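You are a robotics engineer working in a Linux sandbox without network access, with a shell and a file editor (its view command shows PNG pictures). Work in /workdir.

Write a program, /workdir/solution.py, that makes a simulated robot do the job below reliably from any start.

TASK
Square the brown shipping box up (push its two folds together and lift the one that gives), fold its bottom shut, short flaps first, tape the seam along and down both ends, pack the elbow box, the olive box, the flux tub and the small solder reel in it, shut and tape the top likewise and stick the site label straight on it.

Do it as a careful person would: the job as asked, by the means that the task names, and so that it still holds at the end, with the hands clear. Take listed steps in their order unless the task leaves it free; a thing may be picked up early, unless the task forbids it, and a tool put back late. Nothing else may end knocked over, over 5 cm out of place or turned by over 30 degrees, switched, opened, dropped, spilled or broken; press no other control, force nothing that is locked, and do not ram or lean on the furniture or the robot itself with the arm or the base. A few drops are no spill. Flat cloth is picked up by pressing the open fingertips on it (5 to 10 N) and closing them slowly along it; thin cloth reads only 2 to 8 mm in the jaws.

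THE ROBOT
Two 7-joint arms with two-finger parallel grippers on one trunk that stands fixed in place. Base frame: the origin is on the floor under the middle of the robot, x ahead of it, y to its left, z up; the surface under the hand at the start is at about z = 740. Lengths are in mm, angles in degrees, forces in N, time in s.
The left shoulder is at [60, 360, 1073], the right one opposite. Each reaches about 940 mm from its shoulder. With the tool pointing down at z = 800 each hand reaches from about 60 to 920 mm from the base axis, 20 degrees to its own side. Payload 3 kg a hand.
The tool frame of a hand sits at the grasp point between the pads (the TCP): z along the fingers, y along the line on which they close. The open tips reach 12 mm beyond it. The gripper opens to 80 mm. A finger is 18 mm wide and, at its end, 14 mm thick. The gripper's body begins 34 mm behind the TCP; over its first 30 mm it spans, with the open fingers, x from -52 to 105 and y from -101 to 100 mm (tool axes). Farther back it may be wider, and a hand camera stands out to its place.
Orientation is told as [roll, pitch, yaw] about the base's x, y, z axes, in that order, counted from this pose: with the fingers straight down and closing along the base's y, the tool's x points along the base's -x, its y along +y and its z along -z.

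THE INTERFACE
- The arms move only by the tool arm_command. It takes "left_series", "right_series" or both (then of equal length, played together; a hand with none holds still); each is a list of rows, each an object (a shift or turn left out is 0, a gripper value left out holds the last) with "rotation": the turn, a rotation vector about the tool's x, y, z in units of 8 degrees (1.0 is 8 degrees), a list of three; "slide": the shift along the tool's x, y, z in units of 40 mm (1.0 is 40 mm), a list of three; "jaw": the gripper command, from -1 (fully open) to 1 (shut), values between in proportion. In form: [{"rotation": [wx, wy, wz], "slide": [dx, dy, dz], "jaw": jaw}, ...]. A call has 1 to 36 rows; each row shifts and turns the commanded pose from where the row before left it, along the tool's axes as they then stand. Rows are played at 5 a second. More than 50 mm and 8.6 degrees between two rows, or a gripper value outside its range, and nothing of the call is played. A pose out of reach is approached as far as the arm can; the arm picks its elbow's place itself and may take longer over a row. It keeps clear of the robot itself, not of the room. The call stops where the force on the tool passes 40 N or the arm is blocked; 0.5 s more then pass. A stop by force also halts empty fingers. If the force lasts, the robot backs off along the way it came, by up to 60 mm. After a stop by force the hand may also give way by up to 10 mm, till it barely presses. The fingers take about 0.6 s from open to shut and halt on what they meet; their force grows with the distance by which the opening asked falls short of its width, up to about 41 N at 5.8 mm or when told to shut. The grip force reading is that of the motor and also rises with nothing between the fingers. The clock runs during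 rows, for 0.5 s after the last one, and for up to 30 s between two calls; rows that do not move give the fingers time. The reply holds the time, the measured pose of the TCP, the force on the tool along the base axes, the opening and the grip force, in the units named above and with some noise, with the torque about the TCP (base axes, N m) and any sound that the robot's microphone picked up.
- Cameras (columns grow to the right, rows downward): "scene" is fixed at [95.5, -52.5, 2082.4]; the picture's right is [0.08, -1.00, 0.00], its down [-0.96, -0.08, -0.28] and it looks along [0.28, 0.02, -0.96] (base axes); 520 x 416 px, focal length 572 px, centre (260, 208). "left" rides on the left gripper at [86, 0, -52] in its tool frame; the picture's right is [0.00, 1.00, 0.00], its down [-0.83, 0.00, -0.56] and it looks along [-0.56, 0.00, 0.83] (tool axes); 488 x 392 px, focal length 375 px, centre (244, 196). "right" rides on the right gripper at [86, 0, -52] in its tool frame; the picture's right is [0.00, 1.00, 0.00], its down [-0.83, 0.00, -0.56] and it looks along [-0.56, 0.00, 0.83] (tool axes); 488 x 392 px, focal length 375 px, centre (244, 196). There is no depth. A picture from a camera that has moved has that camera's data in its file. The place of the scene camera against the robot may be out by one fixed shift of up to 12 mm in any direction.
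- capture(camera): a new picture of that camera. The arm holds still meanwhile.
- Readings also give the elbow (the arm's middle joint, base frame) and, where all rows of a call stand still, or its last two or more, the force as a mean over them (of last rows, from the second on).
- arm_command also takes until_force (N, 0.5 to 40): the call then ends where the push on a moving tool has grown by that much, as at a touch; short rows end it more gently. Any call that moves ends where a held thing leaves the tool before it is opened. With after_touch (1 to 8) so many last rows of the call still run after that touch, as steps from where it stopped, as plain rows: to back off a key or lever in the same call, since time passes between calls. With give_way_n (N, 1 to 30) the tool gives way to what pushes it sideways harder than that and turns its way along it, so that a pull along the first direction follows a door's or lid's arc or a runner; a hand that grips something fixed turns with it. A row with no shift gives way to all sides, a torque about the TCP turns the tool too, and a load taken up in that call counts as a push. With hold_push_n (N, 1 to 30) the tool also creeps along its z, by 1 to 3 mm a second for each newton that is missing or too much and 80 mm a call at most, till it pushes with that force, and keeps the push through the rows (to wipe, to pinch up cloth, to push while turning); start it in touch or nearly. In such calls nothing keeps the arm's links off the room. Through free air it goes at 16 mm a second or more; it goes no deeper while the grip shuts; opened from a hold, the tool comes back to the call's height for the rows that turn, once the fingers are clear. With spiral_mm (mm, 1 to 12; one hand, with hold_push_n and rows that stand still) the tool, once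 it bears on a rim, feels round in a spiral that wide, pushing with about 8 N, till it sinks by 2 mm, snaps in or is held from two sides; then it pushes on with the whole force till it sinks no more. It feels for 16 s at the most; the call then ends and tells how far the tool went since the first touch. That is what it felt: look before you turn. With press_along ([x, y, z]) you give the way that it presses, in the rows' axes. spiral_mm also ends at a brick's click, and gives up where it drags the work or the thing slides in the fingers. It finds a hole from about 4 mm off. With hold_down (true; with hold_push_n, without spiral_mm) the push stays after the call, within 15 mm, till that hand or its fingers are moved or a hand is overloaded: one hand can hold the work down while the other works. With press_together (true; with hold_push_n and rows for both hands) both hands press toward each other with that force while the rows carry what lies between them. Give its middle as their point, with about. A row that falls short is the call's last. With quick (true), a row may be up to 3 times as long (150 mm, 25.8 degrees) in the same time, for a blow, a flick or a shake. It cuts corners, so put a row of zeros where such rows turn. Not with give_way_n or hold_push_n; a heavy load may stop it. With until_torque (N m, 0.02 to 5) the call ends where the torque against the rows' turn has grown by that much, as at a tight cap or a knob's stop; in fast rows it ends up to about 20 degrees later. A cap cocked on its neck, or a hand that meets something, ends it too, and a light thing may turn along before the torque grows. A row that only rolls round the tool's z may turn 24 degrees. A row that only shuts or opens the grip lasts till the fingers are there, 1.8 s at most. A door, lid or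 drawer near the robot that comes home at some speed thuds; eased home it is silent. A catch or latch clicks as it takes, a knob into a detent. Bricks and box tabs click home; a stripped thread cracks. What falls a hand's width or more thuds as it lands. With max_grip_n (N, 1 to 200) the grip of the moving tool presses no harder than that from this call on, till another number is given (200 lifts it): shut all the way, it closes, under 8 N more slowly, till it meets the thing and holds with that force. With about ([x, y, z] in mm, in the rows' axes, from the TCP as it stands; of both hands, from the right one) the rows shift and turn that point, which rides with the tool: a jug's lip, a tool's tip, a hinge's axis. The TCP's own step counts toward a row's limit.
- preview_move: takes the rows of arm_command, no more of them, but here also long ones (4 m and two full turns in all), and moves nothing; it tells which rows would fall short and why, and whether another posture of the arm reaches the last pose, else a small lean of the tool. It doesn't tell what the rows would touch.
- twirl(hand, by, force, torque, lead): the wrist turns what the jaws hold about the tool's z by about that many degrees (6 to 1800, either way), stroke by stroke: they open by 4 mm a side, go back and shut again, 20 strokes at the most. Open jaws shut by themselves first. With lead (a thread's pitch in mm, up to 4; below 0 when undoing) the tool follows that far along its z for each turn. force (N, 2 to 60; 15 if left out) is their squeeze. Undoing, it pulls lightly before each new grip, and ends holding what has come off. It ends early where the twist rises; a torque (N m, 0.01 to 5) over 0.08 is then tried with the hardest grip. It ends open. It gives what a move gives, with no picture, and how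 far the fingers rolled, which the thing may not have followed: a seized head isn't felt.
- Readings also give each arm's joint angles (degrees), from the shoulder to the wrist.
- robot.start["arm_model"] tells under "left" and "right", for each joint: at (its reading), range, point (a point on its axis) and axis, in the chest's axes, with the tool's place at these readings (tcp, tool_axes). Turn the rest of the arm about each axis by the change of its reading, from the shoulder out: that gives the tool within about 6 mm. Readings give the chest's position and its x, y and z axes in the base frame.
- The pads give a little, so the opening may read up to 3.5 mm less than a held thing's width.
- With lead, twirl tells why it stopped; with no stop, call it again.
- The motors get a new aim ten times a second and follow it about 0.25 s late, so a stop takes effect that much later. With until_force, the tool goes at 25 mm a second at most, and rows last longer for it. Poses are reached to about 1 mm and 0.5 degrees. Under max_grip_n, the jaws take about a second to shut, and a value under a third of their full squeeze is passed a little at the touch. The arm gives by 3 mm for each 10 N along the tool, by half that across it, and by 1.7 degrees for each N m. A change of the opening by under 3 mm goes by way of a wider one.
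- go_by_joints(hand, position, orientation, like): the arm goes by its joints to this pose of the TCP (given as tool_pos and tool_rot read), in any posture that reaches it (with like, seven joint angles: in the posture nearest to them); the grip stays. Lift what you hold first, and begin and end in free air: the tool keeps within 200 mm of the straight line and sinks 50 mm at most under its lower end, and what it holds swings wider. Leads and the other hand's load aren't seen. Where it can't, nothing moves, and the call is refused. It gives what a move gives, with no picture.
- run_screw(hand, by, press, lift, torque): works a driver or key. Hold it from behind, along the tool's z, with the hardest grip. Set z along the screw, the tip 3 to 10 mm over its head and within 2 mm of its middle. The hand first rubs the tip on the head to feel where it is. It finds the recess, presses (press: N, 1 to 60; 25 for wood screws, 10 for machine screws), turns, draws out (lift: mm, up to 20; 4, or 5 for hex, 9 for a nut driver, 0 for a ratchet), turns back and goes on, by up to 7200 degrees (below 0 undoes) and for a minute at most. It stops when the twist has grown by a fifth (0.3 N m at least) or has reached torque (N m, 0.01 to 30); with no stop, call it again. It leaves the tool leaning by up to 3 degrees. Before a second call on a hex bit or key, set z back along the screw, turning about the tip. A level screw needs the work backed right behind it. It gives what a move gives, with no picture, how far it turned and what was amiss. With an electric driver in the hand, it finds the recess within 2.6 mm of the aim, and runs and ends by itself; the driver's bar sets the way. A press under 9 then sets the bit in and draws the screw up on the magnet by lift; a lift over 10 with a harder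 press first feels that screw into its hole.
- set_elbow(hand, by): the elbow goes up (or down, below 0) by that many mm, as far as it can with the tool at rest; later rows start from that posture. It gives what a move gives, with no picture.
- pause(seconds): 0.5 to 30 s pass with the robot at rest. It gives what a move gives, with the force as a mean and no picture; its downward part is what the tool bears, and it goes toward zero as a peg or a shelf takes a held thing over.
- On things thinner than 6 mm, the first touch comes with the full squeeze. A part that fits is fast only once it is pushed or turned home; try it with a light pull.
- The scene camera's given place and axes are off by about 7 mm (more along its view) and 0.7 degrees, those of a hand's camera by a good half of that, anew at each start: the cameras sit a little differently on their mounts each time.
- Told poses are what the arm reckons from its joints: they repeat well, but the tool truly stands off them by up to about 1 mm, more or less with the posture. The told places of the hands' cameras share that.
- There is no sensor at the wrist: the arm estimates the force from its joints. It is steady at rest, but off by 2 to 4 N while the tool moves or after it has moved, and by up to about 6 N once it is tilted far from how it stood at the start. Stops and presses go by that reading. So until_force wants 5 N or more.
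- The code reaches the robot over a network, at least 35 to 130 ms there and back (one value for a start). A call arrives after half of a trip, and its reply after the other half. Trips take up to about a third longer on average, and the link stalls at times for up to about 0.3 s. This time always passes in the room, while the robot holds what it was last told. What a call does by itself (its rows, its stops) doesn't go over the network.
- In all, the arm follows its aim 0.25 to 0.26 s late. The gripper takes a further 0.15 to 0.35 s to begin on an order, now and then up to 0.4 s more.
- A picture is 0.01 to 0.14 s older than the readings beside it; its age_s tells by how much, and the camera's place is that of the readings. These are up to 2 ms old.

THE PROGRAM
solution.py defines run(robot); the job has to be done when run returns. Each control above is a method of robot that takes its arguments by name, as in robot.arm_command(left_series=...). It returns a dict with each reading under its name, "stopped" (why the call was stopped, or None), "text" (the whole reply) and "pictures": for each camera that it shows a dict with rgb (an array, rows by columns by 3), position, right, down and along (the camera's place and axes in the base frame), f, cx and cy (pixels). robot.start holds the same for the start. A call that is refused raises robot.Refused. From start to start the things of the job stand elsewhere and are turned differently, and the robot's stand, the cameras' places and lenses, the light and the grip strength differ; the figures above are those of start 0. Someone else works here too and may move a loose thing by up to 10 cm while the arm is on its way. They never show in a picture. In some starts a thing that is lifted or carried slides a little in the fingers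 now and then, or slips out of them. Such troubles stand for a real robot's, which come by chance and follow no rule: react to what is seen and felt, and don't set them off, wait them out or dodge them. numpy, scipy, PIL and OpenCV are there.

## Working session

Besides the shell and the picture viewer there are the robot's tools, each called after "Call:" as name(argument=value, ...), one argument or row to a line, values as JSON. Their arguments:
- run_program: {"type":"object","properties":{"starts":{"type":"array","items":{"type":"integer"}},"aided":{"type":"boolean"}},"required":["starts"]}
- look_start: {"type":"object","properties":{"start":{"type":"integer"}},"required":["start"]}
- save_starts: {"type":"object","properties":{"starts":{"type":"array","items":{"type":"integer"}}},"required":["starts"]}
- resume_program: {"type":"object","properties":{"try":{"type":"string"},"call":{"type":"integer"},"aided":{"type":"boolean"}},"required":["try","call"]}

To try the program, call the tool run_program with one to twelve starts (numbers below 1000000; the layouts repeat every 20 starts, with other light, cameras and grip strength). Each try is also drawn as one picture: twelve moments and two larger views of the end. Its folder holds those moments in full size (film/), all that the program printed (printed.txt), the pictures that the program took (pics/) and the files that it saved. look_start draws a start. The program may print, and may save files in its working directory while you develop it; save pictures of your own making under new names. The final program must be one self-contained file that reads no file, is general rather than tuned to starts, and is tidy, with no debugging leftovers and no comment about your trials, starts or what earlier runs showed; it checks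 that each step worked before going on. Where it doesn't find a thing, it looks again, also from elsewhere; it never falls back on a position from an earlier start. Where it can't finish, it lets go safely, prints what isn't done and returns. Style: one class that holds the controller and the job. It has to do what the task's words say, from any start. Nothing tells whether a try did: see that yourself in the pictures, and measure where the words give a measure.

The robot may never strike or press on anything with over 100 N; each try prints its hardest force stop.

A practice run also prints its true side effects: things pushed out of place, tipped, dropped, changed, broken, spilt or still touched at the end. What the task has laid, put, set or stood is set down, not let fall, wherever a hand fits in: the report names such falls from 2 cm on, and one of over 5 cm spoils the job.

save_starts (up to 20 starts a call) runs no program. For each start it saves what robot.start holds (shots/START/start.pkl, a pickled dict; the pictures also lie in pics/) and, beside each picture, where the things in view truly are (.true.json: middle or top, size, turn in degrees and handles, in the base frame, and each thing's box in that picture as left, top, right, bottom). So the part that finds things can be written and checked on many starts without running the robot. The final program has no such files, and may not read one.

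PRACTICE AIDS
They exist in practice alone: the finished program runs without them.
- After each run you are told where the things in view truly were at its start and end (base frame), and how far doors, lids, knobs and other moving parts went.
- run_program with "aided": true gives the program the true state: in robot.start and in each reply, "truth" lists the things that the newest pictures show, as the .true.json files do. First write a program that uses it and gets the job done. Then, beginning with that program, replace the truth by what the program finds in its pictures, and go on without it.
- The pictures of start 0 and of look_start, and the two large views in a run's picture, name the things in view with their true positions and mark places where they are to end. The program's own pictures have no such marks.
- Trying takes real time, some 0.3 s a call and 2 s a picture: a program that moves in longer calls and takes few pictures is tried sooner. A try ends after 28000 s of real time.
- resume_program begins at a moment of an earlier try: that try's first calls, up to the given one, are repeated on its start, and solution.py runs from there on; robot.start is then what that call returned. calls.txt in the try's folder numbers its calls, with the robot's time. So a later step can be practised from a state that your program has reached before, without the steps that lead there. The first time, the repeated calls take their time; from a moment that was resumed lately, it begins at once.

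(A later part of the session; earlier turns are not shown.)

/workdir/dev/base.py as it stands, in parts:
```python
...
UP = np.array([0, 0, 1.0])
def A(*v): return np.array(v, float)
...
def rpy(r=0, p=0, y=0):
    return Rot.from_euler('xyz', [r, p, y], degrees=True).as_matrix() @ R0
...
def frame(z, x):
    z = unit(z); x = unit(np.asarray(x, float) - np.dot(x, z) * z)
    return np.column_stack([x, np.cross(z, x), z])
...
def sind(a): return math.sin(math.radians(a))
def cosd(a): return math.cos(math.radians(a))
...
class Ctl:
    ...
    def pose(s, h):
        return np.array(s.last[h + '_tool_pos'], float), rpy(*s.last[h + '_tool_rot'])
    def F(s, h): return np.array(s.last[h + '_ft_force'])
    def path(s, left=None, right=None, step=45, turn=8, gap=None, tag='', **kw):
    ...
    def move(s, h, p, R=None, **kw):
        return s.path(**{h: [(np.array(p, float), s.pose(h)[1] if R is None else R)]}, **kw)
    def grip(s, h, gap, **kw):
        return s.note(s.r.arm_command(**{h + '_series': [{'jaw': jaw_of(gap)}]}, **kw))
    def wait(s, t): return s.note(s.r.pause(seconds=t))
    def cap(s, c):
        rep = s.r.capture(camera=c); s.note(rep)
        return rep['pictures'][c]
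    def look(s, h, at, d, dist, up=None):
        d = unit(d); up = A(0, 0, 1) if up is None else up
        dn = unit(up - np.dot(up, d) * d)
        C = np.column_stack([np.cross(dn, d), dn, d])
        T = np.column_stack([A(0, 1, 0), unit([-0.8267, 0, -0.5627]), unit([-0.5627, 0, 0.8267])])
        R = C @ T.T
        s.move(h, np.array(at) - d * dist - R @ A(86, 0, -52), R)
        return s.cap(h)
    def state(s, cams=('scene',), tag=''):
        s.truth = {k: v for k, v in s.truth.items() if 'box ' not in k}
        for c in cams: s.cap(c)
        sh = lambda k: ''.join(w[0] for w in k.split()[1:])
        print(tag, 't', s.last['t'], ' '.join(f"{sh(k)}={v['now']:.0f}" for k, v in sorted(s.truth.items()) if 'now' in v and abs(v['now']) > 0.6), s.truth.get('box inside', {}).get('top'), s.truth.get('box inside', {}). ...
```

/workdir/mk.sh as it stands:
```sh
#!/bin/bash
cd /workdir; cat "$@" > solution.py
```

```bash
cd /workdir; cat mont.py; P=runs/014_start9/pics; ROT=1 python mont.py v/m1.png 3 1 $P/014_left.png $P/019_left.png $P/021_left.png $P/027_left.png $P/033_left.png $P/036_left.png; cat runs/014_start9/printed.txt
```

```text
import sys
from PIL import Image
# mont.py out cols scale files...
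out, cols, sc = sys.argv[1], int(sys.argv[2]), float(sys.argv[3]); fs = sys.argv[4:]
ims = [Image.open(f).convert('RGB') for f in fs]
w = int(max(i.width for i in ims) * sc); h = int(max(i.height for i in ims) * sc)
W = Image.new('RGB', (w * cols, h * ((len(ims) + cols - 1) // cols)))
import os
for k, i in enumerate(ims):
    i = i.resize((int(i.width * sc), int(i.height * sc)), Image.LANCZOS)
    if os.environ.get('ROT'): i = i.rotate(180)
    W.paste(i, (k % cols * w, k // cols * h))
W.save(out)
down r [ 401.9 -507.3  768.9] err [-1.1 -0.8 -0.1] 0.1 F [ 1.  -0.4  2. ] gap 59.9 
21.8 43.8 [0.8 0.  0.9] [0.12, -0.04, -0.29]
lift r [ 403.4 -507.1  919.5] err [ 0.4 -0.6  0.5] 0.6 F [ 1.2  0.2 -4.3] gap 21.8 
21.8 [ 1.2 -0.5 -4.1] [0.08, 0.43, -0.22]
lifted gun in tool [-63.1  17.2  -0. ] [30.9  0.  -0.2] 0.0 0 F [ 1.2 -0.5 -4.1] gap 21.8 [0.08, 0.43, -0.22]
over r [ 607.4 -200.6 1006.7] err [ 0.8 -0.6  0.1] 0.3 F [ 0.7 -2.6 -2.7] gap 21.8 
[-1.0, 38.8, -4.6, 93.3, 66.9, 116.9, 61.2]
over gun in tool [-62.6  17.2   0.8] [31.2  0.   0.9] -151.0 90 F [ 1.3 -1.5 -1.2] gap 21.8 [-0.18, -0.51, 0.04]
[ 1.7 -1.6 -2.9]
touch r [ 606.5 -200.4  943.6] err [-0.1 -0.4  7. ] 0.5 F [ 0.5 -1.9 -1.1] gap 21.8 stopped in row 1 (right hand): the force on the tool changed by as muc
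z -3.0419473614550725
d0 r [ 606.3 -199.2  943.4] err [-0.3  0.8  1.3] 0.5 F [ 1.2 -2.   4.9] gap 21.8 
 gun in tool [-62.3  17.3   1.1] [31.8  0.5  0.5] -150.0 90 F [ 1.2 -2.   4.9] gap 21.8 [-0.6, 0.03, -0.01]
d15 r [ 593.4 -208.   943.3] err [-0.2 -0.5  1.2] 0.4 F [ 2.4 -1.6  6. ] gap 21.8 
 gun in tool [-62.2  17.1   0.8] [30.8  0.6  0.5] -151.0 90 F [ 2.4 -1.6  6. ] gap 21.8 [-0.14, 0.53, -0.05]
d40 r [ 572.8 -219.8  942.9] err [0.9 0.2 0.8] 0.3 F [ 3.2 -1.1  8.7] gap 21.8 
 gun in tool [-63.   16.7   0.9] [31.1  0.1  0.5] -151.0 90 F [ 3.2 -1.1  8.7] gap 21.8 [-0.48, 0.57, 0.14]
d80 r [ 537.9 -240.   940.4] err [ 0.6  0.  -1.7] 0.5 F [ 3.9 -0.9 11.3] gap 21.8 
 gun in tool [-62.7  16.3   0.2] [30.6  0.2  0.7] -150.0 90 F [ 3.9 -0.9 11.3] gap 21.8 [-0.38, 0.81, 0.25]
d120 r [ 502.1 -259.7  940.1] err [-0.6  0.3 -2. ] 0.2 F [ 2.9 -1.4 11.6] gap 21.8 
 gun in tool [-62.4  16.1   1. ] [31.1  0.7  0. ] -151.0 90 F [ 2.9 -1.4 11.6] gap 21.8 [-0.6, 0.67, 0.21]
up r [ 501.6 -261.   968.6] err [-1.1 -1.  -3.5] 2.4 F [ 0.3 -1.7 -2.6] gap 21.8 
 gun in tool [-62.4  16.9   0.9] [30.7 -0.4  0.4] -149.0 90 F [ 0.3 -1.7 -2.6] gap 21.8 [-0.19, -0.33, -0.13]
 t 35.5 bw=178 lw=2 [400.0, -85.0, 828.0] -90.0 tilt 0
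```

View /workdir/v/m1.png

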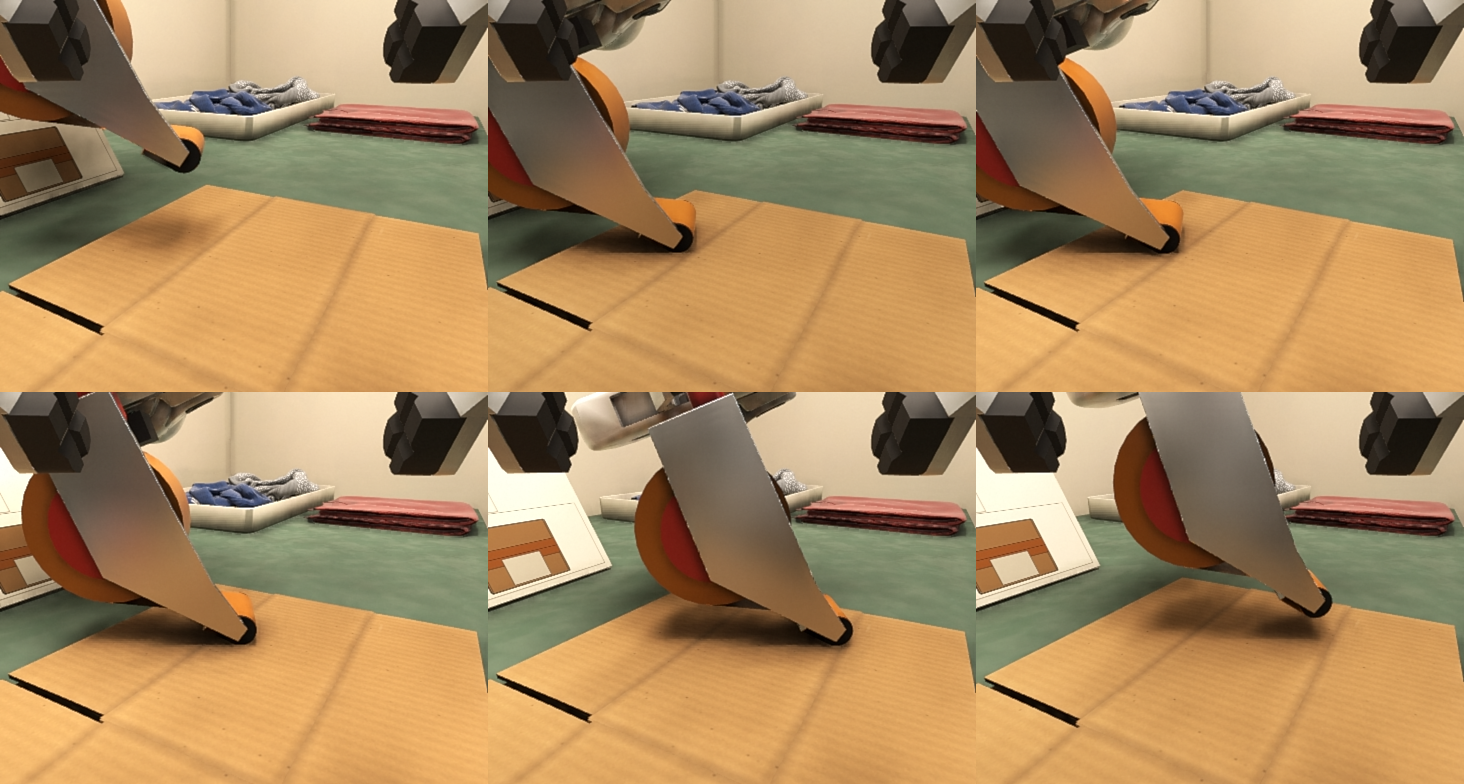

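```bash
cd /workdir; python - <<'E'
from PIL import Image
P='runs/014_start9/pics/'
fs=[('014_left',(185,150)),('019_left',(185,230)),('024_left',(210,230)),('030_left',(290,235)),('033_left',(345,235)),('036_left',(335,205))]
W=Image.new('RGB',(1500,800))
for k,(f,(x,y)) in enumerate(fs):
    i=Image.open(P+f+'.png').convert('RGB').rotate(180).crop((x-70,y-45,x+30,y+35)).resize((500,400),Image.BICUBIC)
    W.paste(i,(k%3*500,k//3*400))
W.save('v/m2.png')
E
cat runs/014_start9/calls.txt | cut -c1-200; ls runs/014_start9 runs/014_start9/film
```

```text
1 3.3 s arm_command
2 5.7 s arm_command
3 7.0 s arm_command
4 8.6 s pause
5 10.7 s arm_command
6 12.3 s pause
7 12.3 s capture
8 17.1 s arm_command
9 20.5 s arm_command
10 22.8 s arm_command
11 22.8 s capture
12 22.9 s capture
13 23.9 s arm_command
14 25.0 s pause
15 26.4 s arm_command
16 26.5 s capture
17 27.2 s arm_command
18 27.3 s capture
19 27.4 s capture
20 28.6 s arm_command
21 28.6 s capture
22 28.7 s capture
23 30.1 s arm_command
24 30.1 s capture
25 30.2 s capture
26 31.9 s arm_command
27 32.0 s capture
28 32.1 s capture
29 33.8 s arm_command
30 33.9 s capture
31 34.0 s capture
32 35.5 s arm_command
33 35.6 s capture
34 35.6 s capture
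35 35.7 s capture
36 35.8 s capture
runs/014_start9:
calls.txt
film
film.png
pics
printed.txt
solution.py

runs/014_start9/film:
00_0s.png
01_6s.png
02_11s.png
03_20s.png
04_23s.png
05_27s.png
06_29s.png
07_30s.png
08_32s.png
09_36s.png
10_36s.png
11_36s.png
```

View /workdir/v/m2.png

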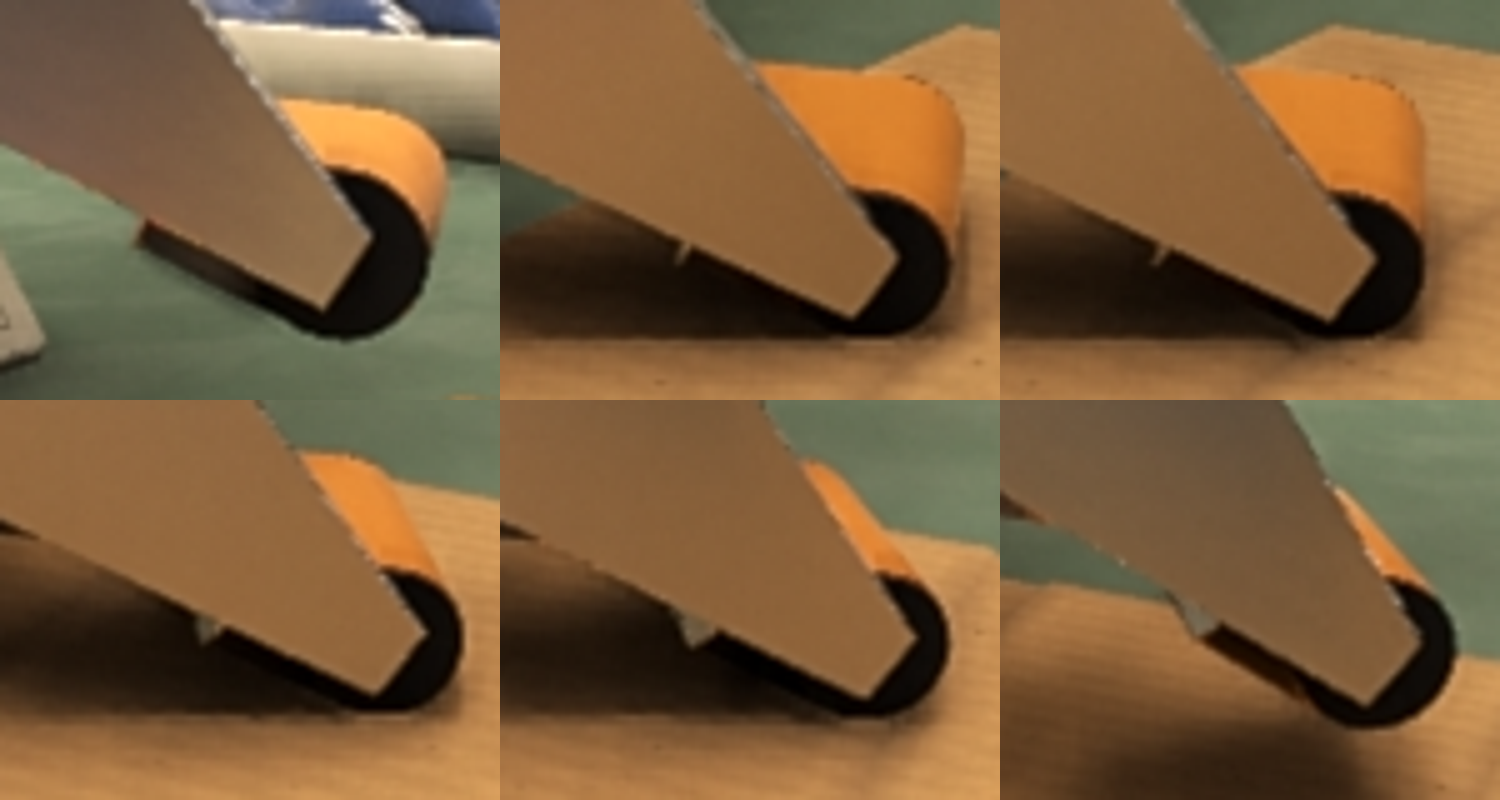

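```bash
cd /workdir
cat > dev/e1.py <<'E'
def run(robot):
    c = Ctl(robot)
    G = A(465, -489, 769); g = -62
    c.move('right', G + A(g, -17.5, 120), rpy(0, 0, 0), gap=60)
    c.move('right', G + A(g, -17.5, 0), step=25)
    c.grip('right', 0); c.wait(1)
    c.move('right', G + A(g, -17.5, 150), step=20)
    a = 120; T = A(-sind(a), cosd(a), 0)
    def gp(roller, gam):
        gx = -UP * cosd(gam) + T * sind(gam); gy = -T * cosd(gam) - UP * sind(gam); gz = np.cross(gx, gy)
        return roller - (141 - g) * gx + 32.5 * gy, frame(-gz, -gx)
    P0 = A(550, -230, 764)
    gam = -45
    c.path(right=[(A(480, -400, 1080), rpy()), gp(P0 + UP * 60, gam)], tag='over'); print(c.last['right_joint angles'])
    c.move('left', A(420, 0, 950), rpy(0, 0, -60))
    c.look('left', P0 + T * 40 + UP * 20, [0.45, -0.85, -0.35], 300)
    c.path(right=[gp(P0 + UP * 8, gam)]); c.wait(.6); print(c.F('right'))
    r = c.path(right=[gp(P0 - UP * 15, gam)], until_force=7, tag='touch'); c.cap('left'); print(r['text'])
    z = c.pose('right')[0][2] - gp(P0, gam)[0][2]; print('z', z); P0 = P0 + UP * (z - 1.5)
    for d in (0, 15, 50, 100):
        r = c.path(right=[gp(P0 + T * d, gam)], step=8, tag=f'd{d}'); c.cap('left')
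        print([k for k in r if 'sound' in k or 'heard' in k], r['text'][-200:])
    c.path(right=[gp(P0 + T * 100 + UP * 30, gam)], step=8, tag='up'); c.cap('left')
    c.state(('scene', 'left')); print(list(c.truth))
E
./mk.sh dev/base.py dev/e1.py
```

```text
(no output)
```

Call:
run_program(
  starts=[9],
  aided=true,
)

```text
start 9: the program ran to its end; ended at 30 s after 25 calls; force stops 0; side effects: order gun is still touched; picture: runs/015_start9/film.png
truly, at the start (base frame, mm): brown shipping box middle [445.0, -85.0, 742.0], turned -90.0 degrees; elbow box middle [450.0, 225.0, 764.0], turned -90.0 degrees; brown shipping box inside top [400.0, -85.0, 828.0], turned -90.0 degrees; olive box middle [360.0, 128.0, 760.0], turned -90.0 degrees; flux tub middle [450.0, 125.0, 764.0], turned -90.0 degrees; small solder reel middle [360.0, 230.0, 759.0], turned -90.0 degrees; site label middle [589.0, 140.0, 815.0], turned -90.0 degrees; brown shipping box front top flap middle [539.0, -85.0, 742.0], turned to 0.0 degrees (shut 90.0, open 0.0); brown shipping box back top flap middle [539.0, -255.0, 752.0], turned to 0.0 degrees (shut 90.0, open 0.0); brown shipping box left top flap middle [535.0, -50.0, 749.0], turned to 0.0 degrees (shut 90.0, open 0.0); shipping box leaflet middle [815.0, -170.0, 873.0], turned -90.0 degrees; brown shipping box back wall middle [445.0, -255.0, 752.0], turned to 178.0 degrees (shut 90.0, open 0.0); brown shipping box left wall middle [445.0, -50.0, 749.0], turned to 2.0 degrees (shut 90.0, open 0.0); brown shipping box front bottom flap middle [351.0, -85.0, 742.0], turned to 0.0 degrees (shut 90.0, open 0.0); brown shipping box left bottom flap middle [355.0, -50.0, 749.0], turned to 0.0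 degrees (shut 90.0, open 0.0); brown shipping box back bottom flap middle [351.0, -255.0, 752.0], turned to 0.0 degrees (shut 90.0, open 0.0)
truly, at the end (base frame, mm): brown shipping box middle [445.0, -85.0, 742.0], turned -90.0 degrees; elbow box middle [450.0, 225.0, 764.0], turned -90.0 degrees; brown shipping box inside top [400.0, -85.0, 828.0], turned -90.0 degrees; olive box middle [360.0, 128.0, 760.0], turned -90.0 degrees; flux tub middle [450.0, 125.0, 764.0], turned -90.0 degrees; small solder reel middle [360.0, 230.0, 759.0], turned -90.0 degrees; site label middle [589.0, 140.0, 815.0], turned -90.0 degrees; red tape gun middle [407.0, -312.0, 922.0], turned 31.0 degrees; brown shipping box left wall middle [445.0, -50.0, 749.0], turned to 2.0 degrees (shut 90.0, open 0.0); brown shipping box left bottom flap middle [355.0, -50.0, 749.0], turned to 0.0 degrees (shut 90.0, open 0.0); brown shipping box front bottom flap middle [351.0, -85.0, 742.0], turned to -0.0 degrees (shut 90.0, open 0.0); brown shipping box left top flap middle [535.0, -50.0, 749.0], turned to 0.0 degrees (shut 90.0, open 0.0); brown shipping box front top flap middle [539.0, -85.0, 742.0], turned to 0.0 degrees (shut 90.0, open 0.0); brown shipping box back wall middle [445.0, -255.0, 752.0], turned to 178.0 degrees (shut 90.0, open 0.0); brown shipping box back bottom flap middle [351.0, -255.0, 752.0], turned to 0.0 degrees (shut 90.0, open 0.0); brown shipping box back top flap middle [539.0, -255.0, 751.0], turned to 0.3 degrees (shut 90.0, open 0.0)
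truly, parts that move: brown shipping box front top flap turns from 90 (shut) to 0 (open) degrees: 0 at the start, 0 to 0 on the way, 0 at the end; brown shipping box back top flap turns from 90 (shut) to 0 (open) degrees: 0 at the start, 0 to 0.4 on the way, 0.3 at the end; brown shipping box left top flap turns from 90 (shut) to 0 (open) degrees: 0 at the start, 0 to 0 on the way, 0 at the end; brown shipping box back wall turns from 90 (shut) to 0 (open) degrees: 178 at the start, 178 to 178 on the way, 178 at the end; brown shipping box left wall turns from 90 (shut) to 0 (open) degrees: 2 at the start, 2 to 2 on the way, 2 at the end; brown shipping box front bottom flap turns from 90 (shut) to 0 (open) degrees: 0 at the start, 0 to 0 on the way, -0 at the end; brown shipping box left bottom flap turns from 90 (shut) to 0 (open) degrees: 0 at the start, 0 to 0 on the way, 0 at the end; brown shipping box back bottom flap turns from 90 (shut) to 0 (open) degrees: 0 at the start, 0 to 0 on the way, 0 at the end
rot: [-0.3, -35.5, -61.8]
left_ft_force: [-3.4, -0.2, -1.1]
left_wrist_torque: [0.12, -0.12, 0.28]
left_finger_gap: 79.9
left_finger_force: 0.0
left_joint angles: [17.6, 22.1, 32.7, 140.4, 6.7, -13.7, -24.1]
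left_elbow: [221.0, 262.1, 1340.0]
right_tool_pos: [445.5, -290.3, 929.8]
right_tool_rot: [89.9, 43.7, 29.6]
right_ft_force: [1.4, -2.2, 0.8]
right_wrist_torque: [-0.19, -0.41, -0.02]
right_finger_gap: 21.8
right_finger_force: 43.7
right_joint angles: [1.5, 30.0, -17.4, 122.4, 52.6, 115.2, -29.5]
right_elbow: [287.0, -378.9, 1306.9]
right joints allow a turn about the tool's z of: [170.0, -190.0]
chest position: [0.1, 0.2, 1073.0]
chest axes: [[1.0, 0.0, 0.0], [0.0, 1.0, 0.0], [0.0, 0.0, 1.0]]
stopped in row 1 (right hand): the force on the tool changed by as much as was asked; the commanded pose now lies on the row's line, as far along as the tool got
z -0.7236469694320249
d0 r [ 445.8 -289.7  930.6] err [0.2 0.6 2.3] 0.7 F [ 2.1 -3.3  5.2] gap 21.8 
[] bow: [287.9, -378.0, 1306.9]
right joints allow a turn about the tool's z of: [150.0, -190.0]
chest position: [-0.0, 0.2, 1073.0]
chest axes: [[1.0, 0.0, 0.0001], [0.0, 1.0, 0.0], [-0.0001, 0.0, 1.0]]
d15 r [ 433.4 -297.5  929.4] err [0.8 0.3 1.1] 0.8 F [ 3.2 -1.7  7.1] gap 21.8 
[] bow: [284.0, -380.9, 1309.8]
right joints allow a turn about the tool's z of: [180.0, -190.0]
chest position: [-0.0, 0.2, 1073.0]
chest axes: [[1.0, 0.0, 0.0001], [0.0, 1.0, 0.0], [-0.0001, 0.0, 1.0]]
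d50 r [ 402.5 -315.7  930. ] err [ 0.2 -0.4  1.7] 0.2 F [ 2.9 -1.4 10.3] gap 21.8 
[] 71.1, -387.0, 1321.0]
right joints allow a turn about the tool's z of: [190.0, -180.0]
chest position: [-0.0, 0.3, 1073.0]
chest axes: [[1.0, 0.0, 0.0001], [0.0, 1.0, -0.0001], [-0.0001, 0.0001, 1.0]]
d100 r [ 358.2 -339.7  930.2] err [-0.8  0.6  1.9] 0.4 F [ 3.6 -1.8  7.9] gap 21.8 
[] 54.8, -396.9, 1332.1]
right joints allow a turn about the tool's z of: [200.0, -180.0]
chest position: [-0.0, 0.3, 1073.0]
chest axes: [[1.0, 0.0, 0.0001], [0.0, 1.0, -0.0001], [-0.0001, 0.0001, 1.0]]
up r [ 359.1 -340.   955.7] err [ 0.1  0.3 -2.6] 2.4 F [ 1.5 -1.2 -2.8] gap 21.8 
 t 29.6 bw=178 lw=2 [400.0, -85.0, 828.0] -90.0 tilt 0
['box', 'elbow box', 'olive box', 'flux tub', 'small solder reel', 'site label', 'red tape gun', 'label feeder', 'order tray', 'black van tray', 'box inside', 'box left wall', 'box left bottom flap', 'box front bottom flap', 'box left top flap', 'box front top flap', 'box back wall', 'box back bottom flap', 'box back top flap']
```

```bash
cd /workdir; P=runs/015_start9/pics; ROT=1 python mont.py v/m1.png 3 1 $(ls $P/0[1-9]*_left.png | head -7 | tail -6); ls $P
```

```text
000_left.json
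000_left.png
000_right.json
000_right.png
000_scene.json
000_scene.png
012_left.json
012_left.png
017_left.json
017_left.png
019_left.json
019_left.png
021_left.json
021_left.png
023_left.json
023_left.png
026_left.json
026_left.png
028_left.json
028_left.png
029_scene.json
029_scene.png
030_left.json
030_left.png
```

View /workdir/v/m1.png

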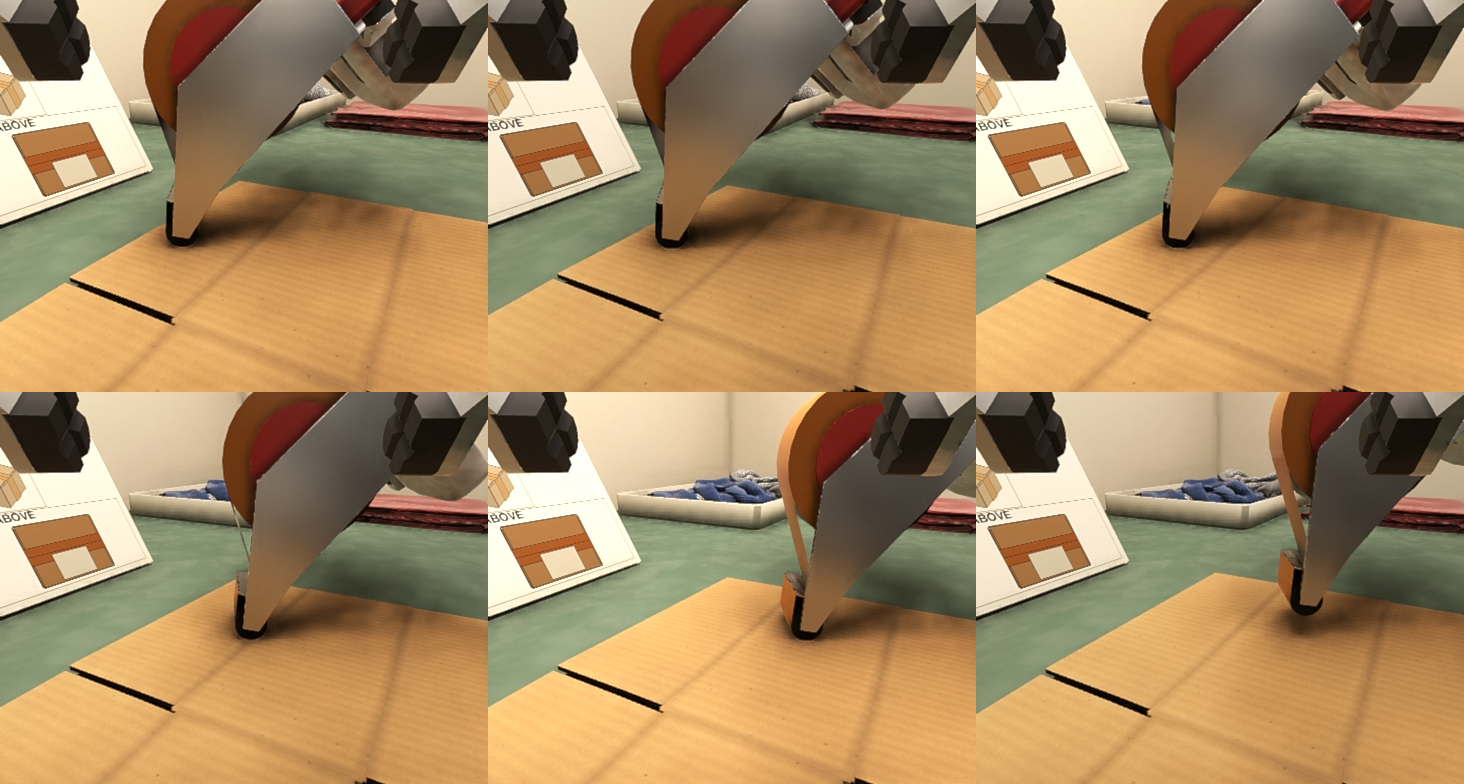

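```bash
cd /workdir; cat dev/layouts.py; python dev/layouts.py; cat dev/kin.py; cat dev/ortho.py
```

```text
import json, numpy as np, cv2
W=np.full((4*330,5*400,3),255,np.uint8)
for i in range(20):
    th={}
    for c in ['scene','left','right']:
        for t in json.load(open(f'shots/{i}/pics/000_{c}.true.json'))['things']: th[t['name']]=t
    ox,oy=i%5*400,i//5*330
    P=lambda p:(int(ox+160-p[1]/3.2),int(oy+330-(p[0]-50)/3.2))
    def rect(c,s,yaw,col):
        a=np.radians(yaw);e=np.array([np.cos(a),np.sin(a)]);f=np.array([-e[1],e[0]]);c=np.array(c[:2])
        cv2.polylines(W,[np.array([P(c+e*s[0]/2*p+f*s[1]/2*q) for p,q in [(1,1),(1,-1),(-1,-1),(-1,1)]])],True,col,1)
    for n,t in th.items():
        if 'size' in t and 'brown' not in n: rect(t['centre'],t['size'],t['yaw'],(0,0,255) if 'gun' in n else (0,0,0))
    t=th['brown shipping box inside'];a=np.radians(t['yaw']);e=np.array([np.cos(a),np.sin(a)]);f=np.array([-e[1],e[0]])
    c=np.array(t['top'][:2])+f*45+e*85
    rect(c,(410,272),t['yaw'],(0,120,200))
    for y in (360,-360): cv2.circle(W,P((60,y)),4,(255,0,0),-1)
    cv2.putText(W,str(i),(ox+5,oy+20),0,0.6,(0,0,0))
    cv2.line(W,P((300,500)),P((300,-700)),(200,200,200))
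    print(i,c.round(),t['yaw'],end=' | ')
cv2.imwrite('v/a.png',W)
0 [ 452. -221.] -73.0 | 1 [ 576. -292.] -87.0 | 2 [ 491. -126.] -98.0 | 3 [ 468. -254.] -74.0 | 4 [ 723. -236.] -66.0 | 5 [ 444. -298.] -83.0 | 6 [ 503. -232.] -87.0 | 7 [ 497. -235.] -64.0 | 8 [ 492. -200.] -80.0 | 9 [ 445. -170.] -90.0 | 10 [ 483. -163.] -72.0 | 11 [ 476. -172.] -86.0 | 12 [ 449. -181.] -102.0 | 13 [ 476. -173.] -114.0 | 14 [ 417. -120.] -92.0 | 15 [ 441. -286.] -104.0 | 16 [ 547. -259.] -63.0 | 17 [ 445. -220.] -90.0 | 18 [ 540. -117.] -75.0 | 19 [ 488. -277.] -114.0 | import pickle, sys
sys.path.insert(0, '/workdir/dev')
from base import *
ST = pickle.load(open('/workdir/shots/0/start.pkl', 'rb'))
def rod(a, t):
    K = np.array([[0, -a[2], a[1]], [a[2], 0, -a[0]], [-a[1], a[0], 0]]); return np.eye(3) + math.sin(t) * K + (1 - math.cos(t)) * K @ K
class Arm:
    def __init__(s, h):
        m = ST['arm_model'][h]; s.at = np.array(m['at']); s.rng = np.array(m['range'])
        s.P = np.array(m['point']) + A(0, 0, 1073); s.Ax = np.array([unit(a) for a in m['axis']])
        s.tcp = np.array(m['tcp']) + A(0, 0, 1073); s.R = np.array(m['tool_axes']).T
    def fk(s, q):
        R = np.eye(3); t = np.zeros(3); P = []; Ax = []
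        for i in range(7):
            p = R @ s.P[i] + t; a = R @ s.Ax[i]; P.append(p); Ax.append(a)
            Ri = rod(a, math.radians(q[i] - s.at[i])); R = Ri @ R; t = Ri @ (t - p) + p
        return R @ s.tcp + t, R @ s.R, np.array(P), np.array(Ax)
    def margin(s, q): return np.minimum(q - s.rng[:, 0], s.rng[:, 1] - q)
    def ik(s, p, R, q, it=40, null=1.0):
        q = q.copy()
        for k in range(it):
            pt, Rt, P, Ax = s.fk(q)
            e = np.r_[(p - pt) / 300, Rot.from_matrix(R @ Rt.T).as_rotvec()]
            J = np.vstack([np.cross(Ax, pt - P).T / 300, Ax.T])
            Ji = J.T @ np.linalg.inv(J @ J.T + 1e-3 * np.eye(6))
            lo = q - s.rng[:, 0]; hi = s.rng[:, 1] - q
            g = np.exp(-lo / 12) - np.exp(-hi / 12)
            dq = Ji @ e + (np.eye(7) - Ji @ J) @ g * 0.15 * null * (k < it - 4)
            dq *= min(1, 0.3 / (abs(dq).max() + 1e-9))
            q = np.clip(q + np.degrees(dq), s.rng[:, 0] + 1, s.rng[:, 1] - 1)
        pt, Rt, P, Ax = s.fk(q)
        return q, np.linalg.norm(p - pt) + 5 * ang(R, Rt), P
    def track(s, poses, q, it=10):
        out = []
        for p, R in poses:
            q, e, P = s.ik(p, R, q, it); out.append((q, e, P))
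        return out
def dense(ws, step=40, turn=10):
    out = [ws[0]]
    for (p0, R0_), (p1, R1) in zip(ws, ws[1:]):
        n = max(1, math.ceil(np.linalg.norm(p1 - p0) / step), math.ceil(ang(R0_, R1) / turn)); rv = Rot.from_matrix(R0_.T @ R1).as_rotvec()
        out += [(p0 + (p1 - p0) * i / n, R0_ @ Rot.from_rotvec(rv * i / n).as_matrix()) for i in range(1, n + 1)]
    return out
LO = A(-164, -99, -164, 6, -164, -33, -209); HI = A(164, 99, 164, 174, 164, 179, 119)
def _rz(t):
    c, s, o = np.cos(t), np.sin(t), np.zeros_like(t); return np.stack([c, -s, o, s, c, o, o, o, o + 1], -1).reshape(-1, 3, 3)
def _ry(t):
    c, s, o = np.cos(t), np.sin(t), np.zeros_like(t); return np.stack([c, o, s, o, o + 1, o, -s, o, c], -1).reshape(-1, 3, 3)
def all_ik(h, p, R, step=1.0):
    """every posture (joints, elbow, wrist)"""
    if h == 'left':
        M = np.diag([1, -1, 1.0]); p = M @ p; R = M @ R @ M
    S = A(60, -360, 1073); q7 = np.radians(np.arange(LO[6], HI[6], step))
    R6 = R @ _rz(-q7); W = p - 207 * R[:, 2] + 88 * R6[:, :, 0]; w = W - S
    a, b = math.hypot(316, 82.5), math.hypot(384, 82.5)
    cg = ((w ** 2).sum(1) - a * a - b * b) / (2 * a * b); ok = abs(cg) < 1
    q4 = np.arccos(np.clip(cg, -1, 1)) + math.atan2(82.5, 316) + math.atan2(82.5, 384)
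    w4 = _ry(-q4) @ A(82.5, 0, 316) + A(-82.5, 0, 384); w6 = np.einsum('nji,nj->ni', R6, w)
    s5 = -w6[:, 1] / w4[:, 0]; ok &= abs(s5) <= 1; s5 = np.clip(s5, -1, 1); out = []
    for q5 in (np.arcsin(s5), (2 * np.pi - np.arcsin(s5)) % (2 * np.pi) - np.pi):
        q6 = np.arctan2(np.cos(q5) * w4[:, 0], w4[:, 2]) - np.arctan2(w6[:, 0], w6[:, 2]); q6 = (q6 + 1.5) % (2 * np.pi) - 1.5
        R3 = R6 @ _ry(-q6) @ _rz(-q5) @ _ry(-q4); E = S + R3 @ A(82.5, 0, 316)
        for sg in (1, -1):
            q2 = sg * np.arccos(np.clip(R3[:, 2, 2], -1, 1)); q1 = np.arctan2(sg * R3[:, 1, 2], sg * R3[:, 0, 2]); q3 = np.arctan2(sg * R3[:, 2, 1], -sg * R3[:, 2, 0])
            out.append(np.c_[np.degrees(np.c_[q1, q2, q3, q4, q5, q6, q7]), E, W][ok])
    o = np.vstack(out); m = np.minimum(o[:, :7] - LO, HI - o[:, :7]).min(1)
    o = np.c_[o, m][m > 0]
    if h == 'left': o[:, [8, 11]] *= -1
    return o
def best_path(h, poses, zmin=860, q0=None, jump=22, step=2.0):
    """the continuous posture path with the greatest least margin"""
    prev = None; hist = []
    for k, (p, R) in enumerate(poses):
        o = all_ik(h, p, R, step); o = o[(o[:, 9] > zmin + 20) & (o[:, 12] > zmin)]
        if k == 0 and q0 is not None: o = o[abs(o[:, 3:7] - q0[3:7]).max(1) < 40]
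        if not len(o): return -k - 100, None
        sc = o[:, 13]; arg = None
        if prev is not None:
            near = (abs(o[:, None, 3:7] - prev[None, :, 3:7]).max(2) < jump) & (np.linalg.norm(o[:, None, 7:10] - prev[None, :, 7:10], axis=2) < 90)
            M = np.where(near, ps[None], -1); arg = M.argmax(1); sc = np.minimum(sc, M.max(1))
            if sc.max() < 0: return -k, None
        prev, ps = o, sc; hist.append((o, arg))
    i = ps.argmax(); best = ps[i]; qs = []
    for o, arg in hist[::-1]:
        qs.append(o[i]); i = arg[i] if arg is not None else 0
    return best, np.array(qs[::-1])
import json, numpy as np, cv2
def load(f):
    d = json.load(open(f.replace('.png', '.json'))); d = {k: np.array(v) for k, v in d.items()}; d['rgb'] = cv2.imread(f)[..., ::-1]; return d
def proj(p, P):
    q = P - p['position']; z = q @ p['along']
    return np.stack([p['cx'] + p['f'] * (q @ p['right']) / z, p['cy'] + p['f'] * (q @ p['down']) / z], -1)
def ortho(p, O, ex, ey, xr, yr, s=3, grid=10):
    xs = np.arange(xr[0], xr[1], 1 / s); ys = np.arange(yr[1], yr[0], -1 / s)
    P = np.array(O) + xs[None, :, None] * np.array(ex) + ys[:, None, None] * np.array(ey)
    uv = proj(p, P).astype(np.float32) - 0.5
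    im = np.ascontiguousarray(cv2.remap(p['rgb'], uv[..., 0], uv[..., 1], cv2.INTER_CUBIC)[..., ::-1])
    if grid:
        for x in range(int(np.ceil(xr[0] / grid)) * grid, xr[1], grid):
            for y in range(int(np.ceil(yr[0] / grid)) * grid, yr[1], grid):
                cv2.circle(im, (int((x - xr[0]) * s), int((yr[1] - y) * s)), 1 if x % 50 or y % 50 else 3, (255, 255, 0), -1)
            if x % 50 == 0: cv2.putText(im, str(x), (int((x - xr[0]) * s), 12), 0, 0.45, (255, 255, 255))
        for y in range(int(np.ceil(yr[0] / 50)) * 50, yr[1], 50): cv2.putText(im, str(y), (0, int((yr[1] - y) * s)), 0, 0.45, (255, 255, 255))
    return im
```

```bash
cd /workdir; python mont.py v/m1.png 5 0.75 $(for i in $(seq 0 19); do ls shots/$i/pics/*scene.png; done)
```

```text
(no output)
```

View /workdir/v/m1.png

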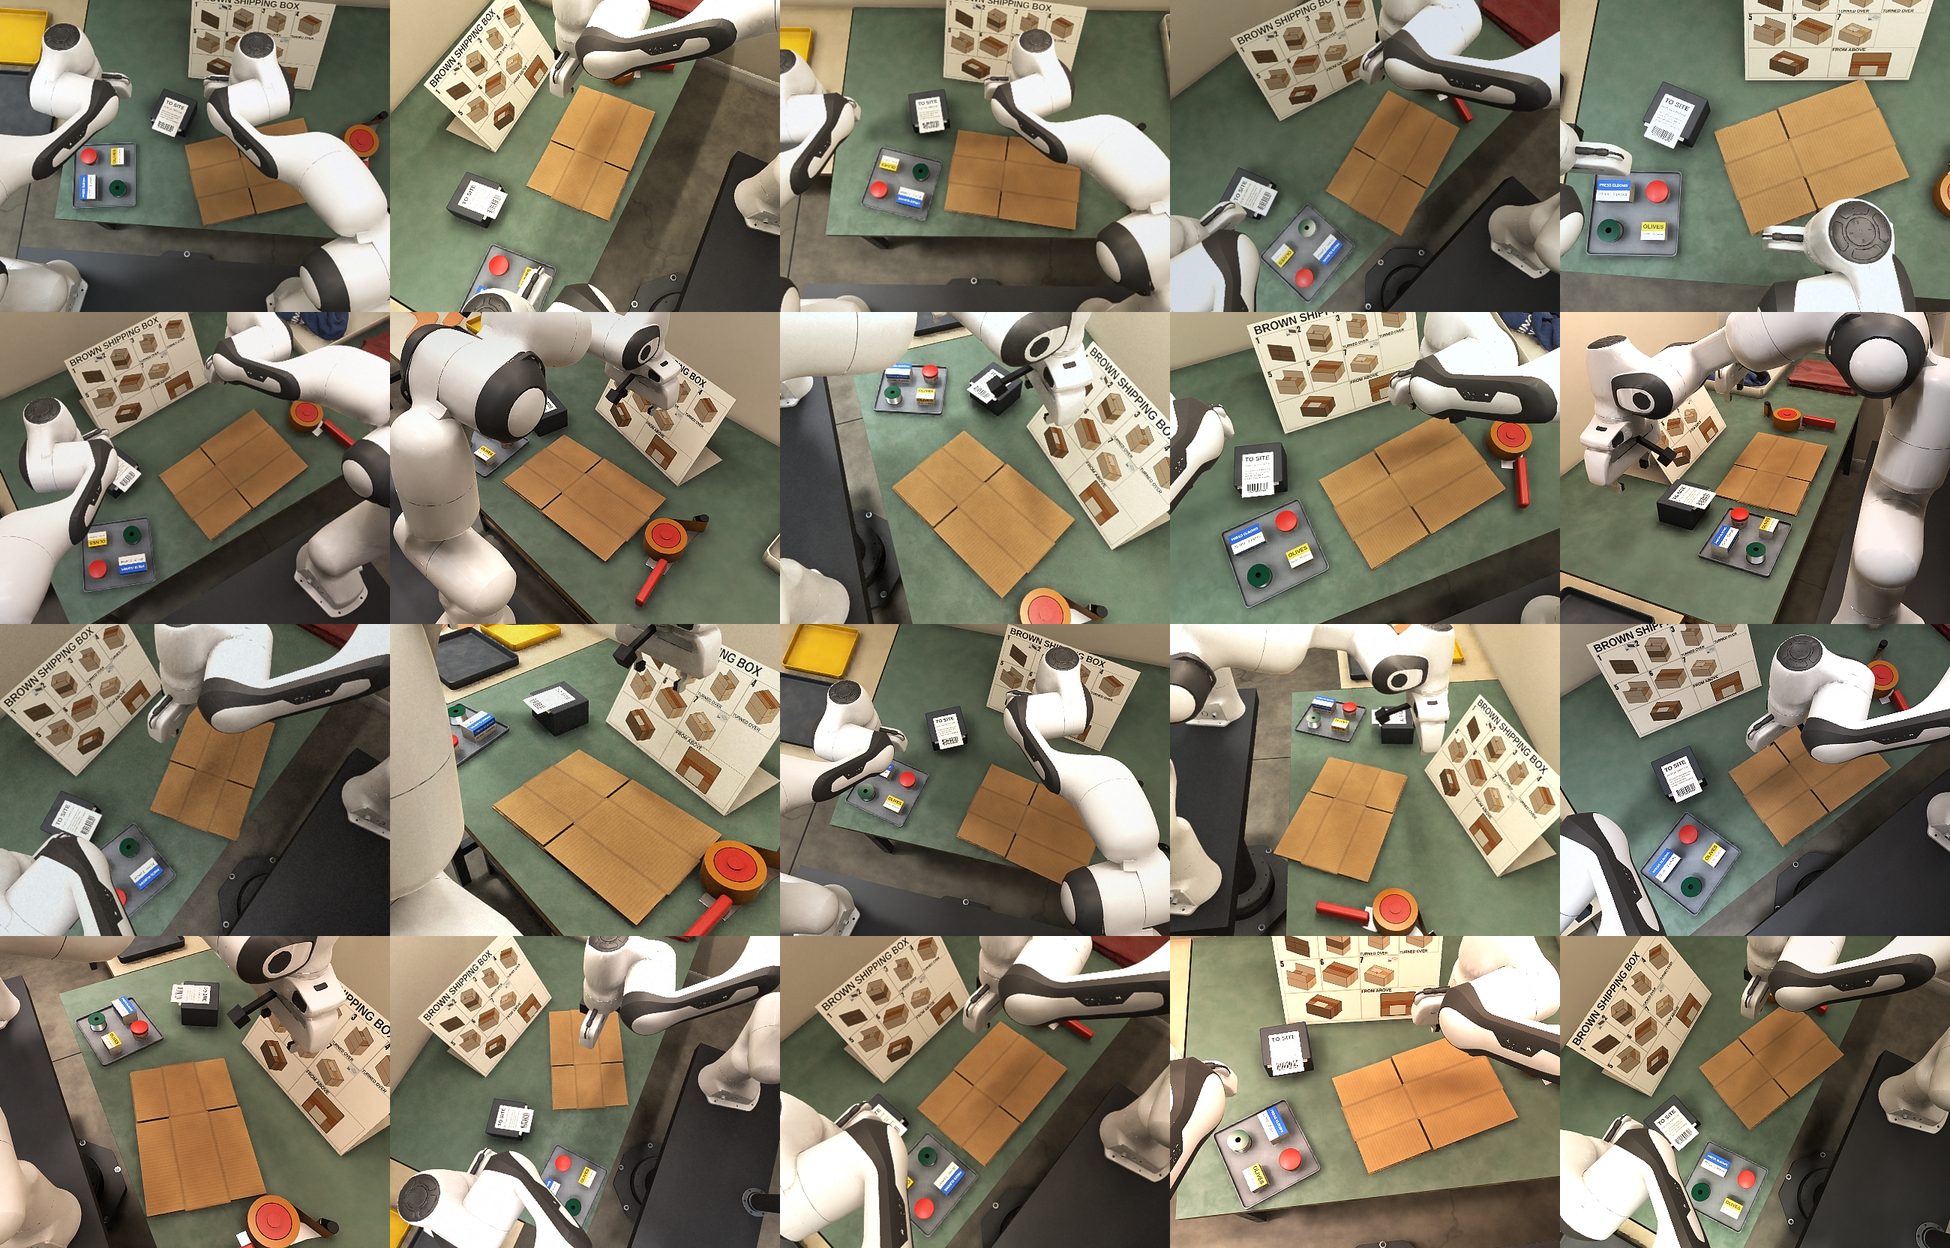

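```bash
cd /workdir; tail -3 runs/013_start9/calls.txt; tail -8 runs/013_start9/printed.txt; sed -n '/^def run/,$p' runs/013_start9/solution.py; sed -n '/^def run/,$p' runs/010_start9/solution.py; python mont.py v/m1.png 2 1 runs/013_start9/film/11* $(ls runs/013_start9/pics/*left.png | tail -1)
```

```text
73 35.7 s capture
74 35.7 s capture
75 35.8 s capture
 r [ 448.2 -194.3  917.7] err [ 3.2  1.  -0. ] 0.9 F [ 1.5 -0.9 -0.7] gap 50.0 stopped in row 3 (right hand): the force on the tool passed its limit 
th135 [-2.1  1.7  0. ] [ 1.5 -0.9 -0.7] [448.9   4.4 901.2] t 24.9 bw=45 lw=135 rw=135 [401.0, -159.0, 886.0] -90.0 tilt 42
th120 [-3.7 -0.8  1.8] [ 0.3 -0.1 -0.1] [444.2  16.5 867.4] t 26.6 bw=59 lw=121 rw=121 None None tilt 31
th105 [-2.5 -0.2 -0.8] [ 1.1 -0.6  0. ] [445.8  32.7 837.7] t 28.4 bw=74 lw=106 rw=106 None None tilt 22
th92 [-1.9 -0.6  2.2] [ 1.1 -0.2 -0.1] [444.7  42.9 807.1] t 30.1 bw=94 lw=86 rw=86 None None tilt 0
r [-2.   0.1  1.9] [2.1 0.9 0.2] [444.5  42.9 807. ] t 32.3 bw=96 lw=84 rw=84 None None tilt 0
l [-2.8 -1.6 -0.5] [1.6 0.2 0.9] [444.3  57.8 811.8] t 33.9 bw=96 lw=84 rw=84 None None tilt 0
l [-2.1 -0.8  2.6] [1.3 0.  1. ] [444.6  87.3 847.4] t 35.6 bw=96 lw=84 rw=84 None None tilt 0
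def run(robot):
    c = Ctl(robot)
    O = A(445, 35, 740); u = A(0, -1, 0); v = A(1, 0, 0)
    def alpha(th): return math.degrees(math.asin(170 * sind(th) / math.sqrt(240**2 + 170**2 + 2 * 240 * 170 * cosd(th))))
    def hands(th, al, uc, lift, sq, tl, tr, under=0):
        C = O + u * uc + UP * (4 + lift)
        f = -u * cosd(al) + UP * sind(al)
        L = C + (240 - under) * f; R = C + 170 * (u * cosd(th - al) + UP * sind(th - al))
        RL = frame(u * sind(tl) - UP * cosd(tl), -u); RR = frame(-u * sind(tr) - UP * cosd(tr), u)
        out = 3 * sind(min(th, 90))
        return (L + u * (sq - out) - RL @ A(-9, 0, 9.5), RL), (R - u * (sq - out) - RR @ A(-9, 0, 3), RR)
    def go(seq, **kw):
        H = [hands(*s) for s in seq]
        c.path(left=[h[0] for h in H], right=[h[1] for h in H], **kw)
    def rep(tag): c.state(('left', 'right', 'scene'), tag=f'{tag} {c.F("left")} {c.F("right")} {c.pose("left")[0]}')
    def st(th, al=None):
        al = alpha(th) if al is None else al
        return (th, al, 240, 2, 1, max(22, th - al - 45), np.interp(th, [64, 100], [10, 0]))
    a = 64
    for b in (90, 120, 135, 150):
        go([st(t) for t in np.linspace(a, b, 6)[1:]]); rep(f'th{b}'); a = b
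    al = alpha(150)
    for b, bl in ((135, 38), (120, 30), (105, 22), (92, 14)):
        go([st(t, l) for t, l in zip(np.linspace(a, b, 6)[1:], np.linspace(al, bl, 6)[1:])]); rep(f'th{b}'); a = b; al = bl
    pl, RL = c.pose('left'); pr, RR = c.pose('right')
    c.path(left=[(pl, RL)], right=[(pr + u * 60 + UP * 10, RR)], step=10); rep('r')
    c.path(left=[(pl - u * 15 + UP * 5, RL)], step=4); rep('l')
    c.path(left=[(pl - u * 45 + UP * 40, RL)], step=10); rep('l')
def run(robot):
    c = Ctl(robot)
    O = A(445, 35, 740); u = A(0, -1, 0); v = A(1, 0, 0)
    def hands(th, lift, sq, tl, tr):
        d = math.sqrt(240**2 + 170**2 + 2 * 240 * 170 * cosd(th))
        al = math.degrees(math.asin(170 * sind(th) / d))
        C = O + u * 240 + UP * (4 + lift)
        if lift == 0: al = 0
        L = C + 240 * (-u * cosd(al) + UP * sind(al)); R = C + 170 * (u * cosd(th - al) + UP * sind(th - al))
        RL = frame(u * sind(tl) - UP * cosd(tl), -u); RR = frame(-u * sind(tr) - UP * cosd(tr), u)
        out = 3 * sind(min(th, 90))
        return (L + u * (sq - out) - RL @ A(-9, 0, 9.5), RL), (R - u * (sq - out) - RR @ A(-9, 0, 3), RR)
    def go(seq, **kw):
        H = [hands(*s) for s in seq]
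        c.path(left=[h[0] for h in H], right=[h[1] for h in H], **kw)
    l, r = hands(2, 0, -10, 0, -8)
    c.path(left=[(l[0] + UP * 150, l[1])], right=[(r[0] + UP * 150, r[1])], gap=50)
    go([(2, 0, -10, 0, -8)], step=25, tag='down')
    def rep(tag): c.state(('left', 'right', 'scene'), tag=f'{tag} {c.F("left")} {c.F("right")} {c.pose("left")[0]} {c.pose("right")[0]}')
    go([(2, 0, 1.5, 0, -8)], step=5); rep('light')
    go([(2, 45, 1.5, 0, -8)], step=10); rep('lift')
    for sq in (3, 4):
        go([(2, 45, sq, 0, -8)]); rep(sq)
    def st(th, sq=4):
        k = np.clip((th - 20) / 60, 0, 1)
        return (th, 15 + 30 * max(0, 1 - th / 50), sq, 22 * k, -8 + 25 * k)
    a = 2
    for b in (12, 25, 45, 60, 75, 90, 80, 70, 60):
        go([st(t) for t in np.linspace(a, b, 6)[1:]]); rep(f'th{b}'); a = b
        if abs(c.F('left')[1]) < 3: break
```

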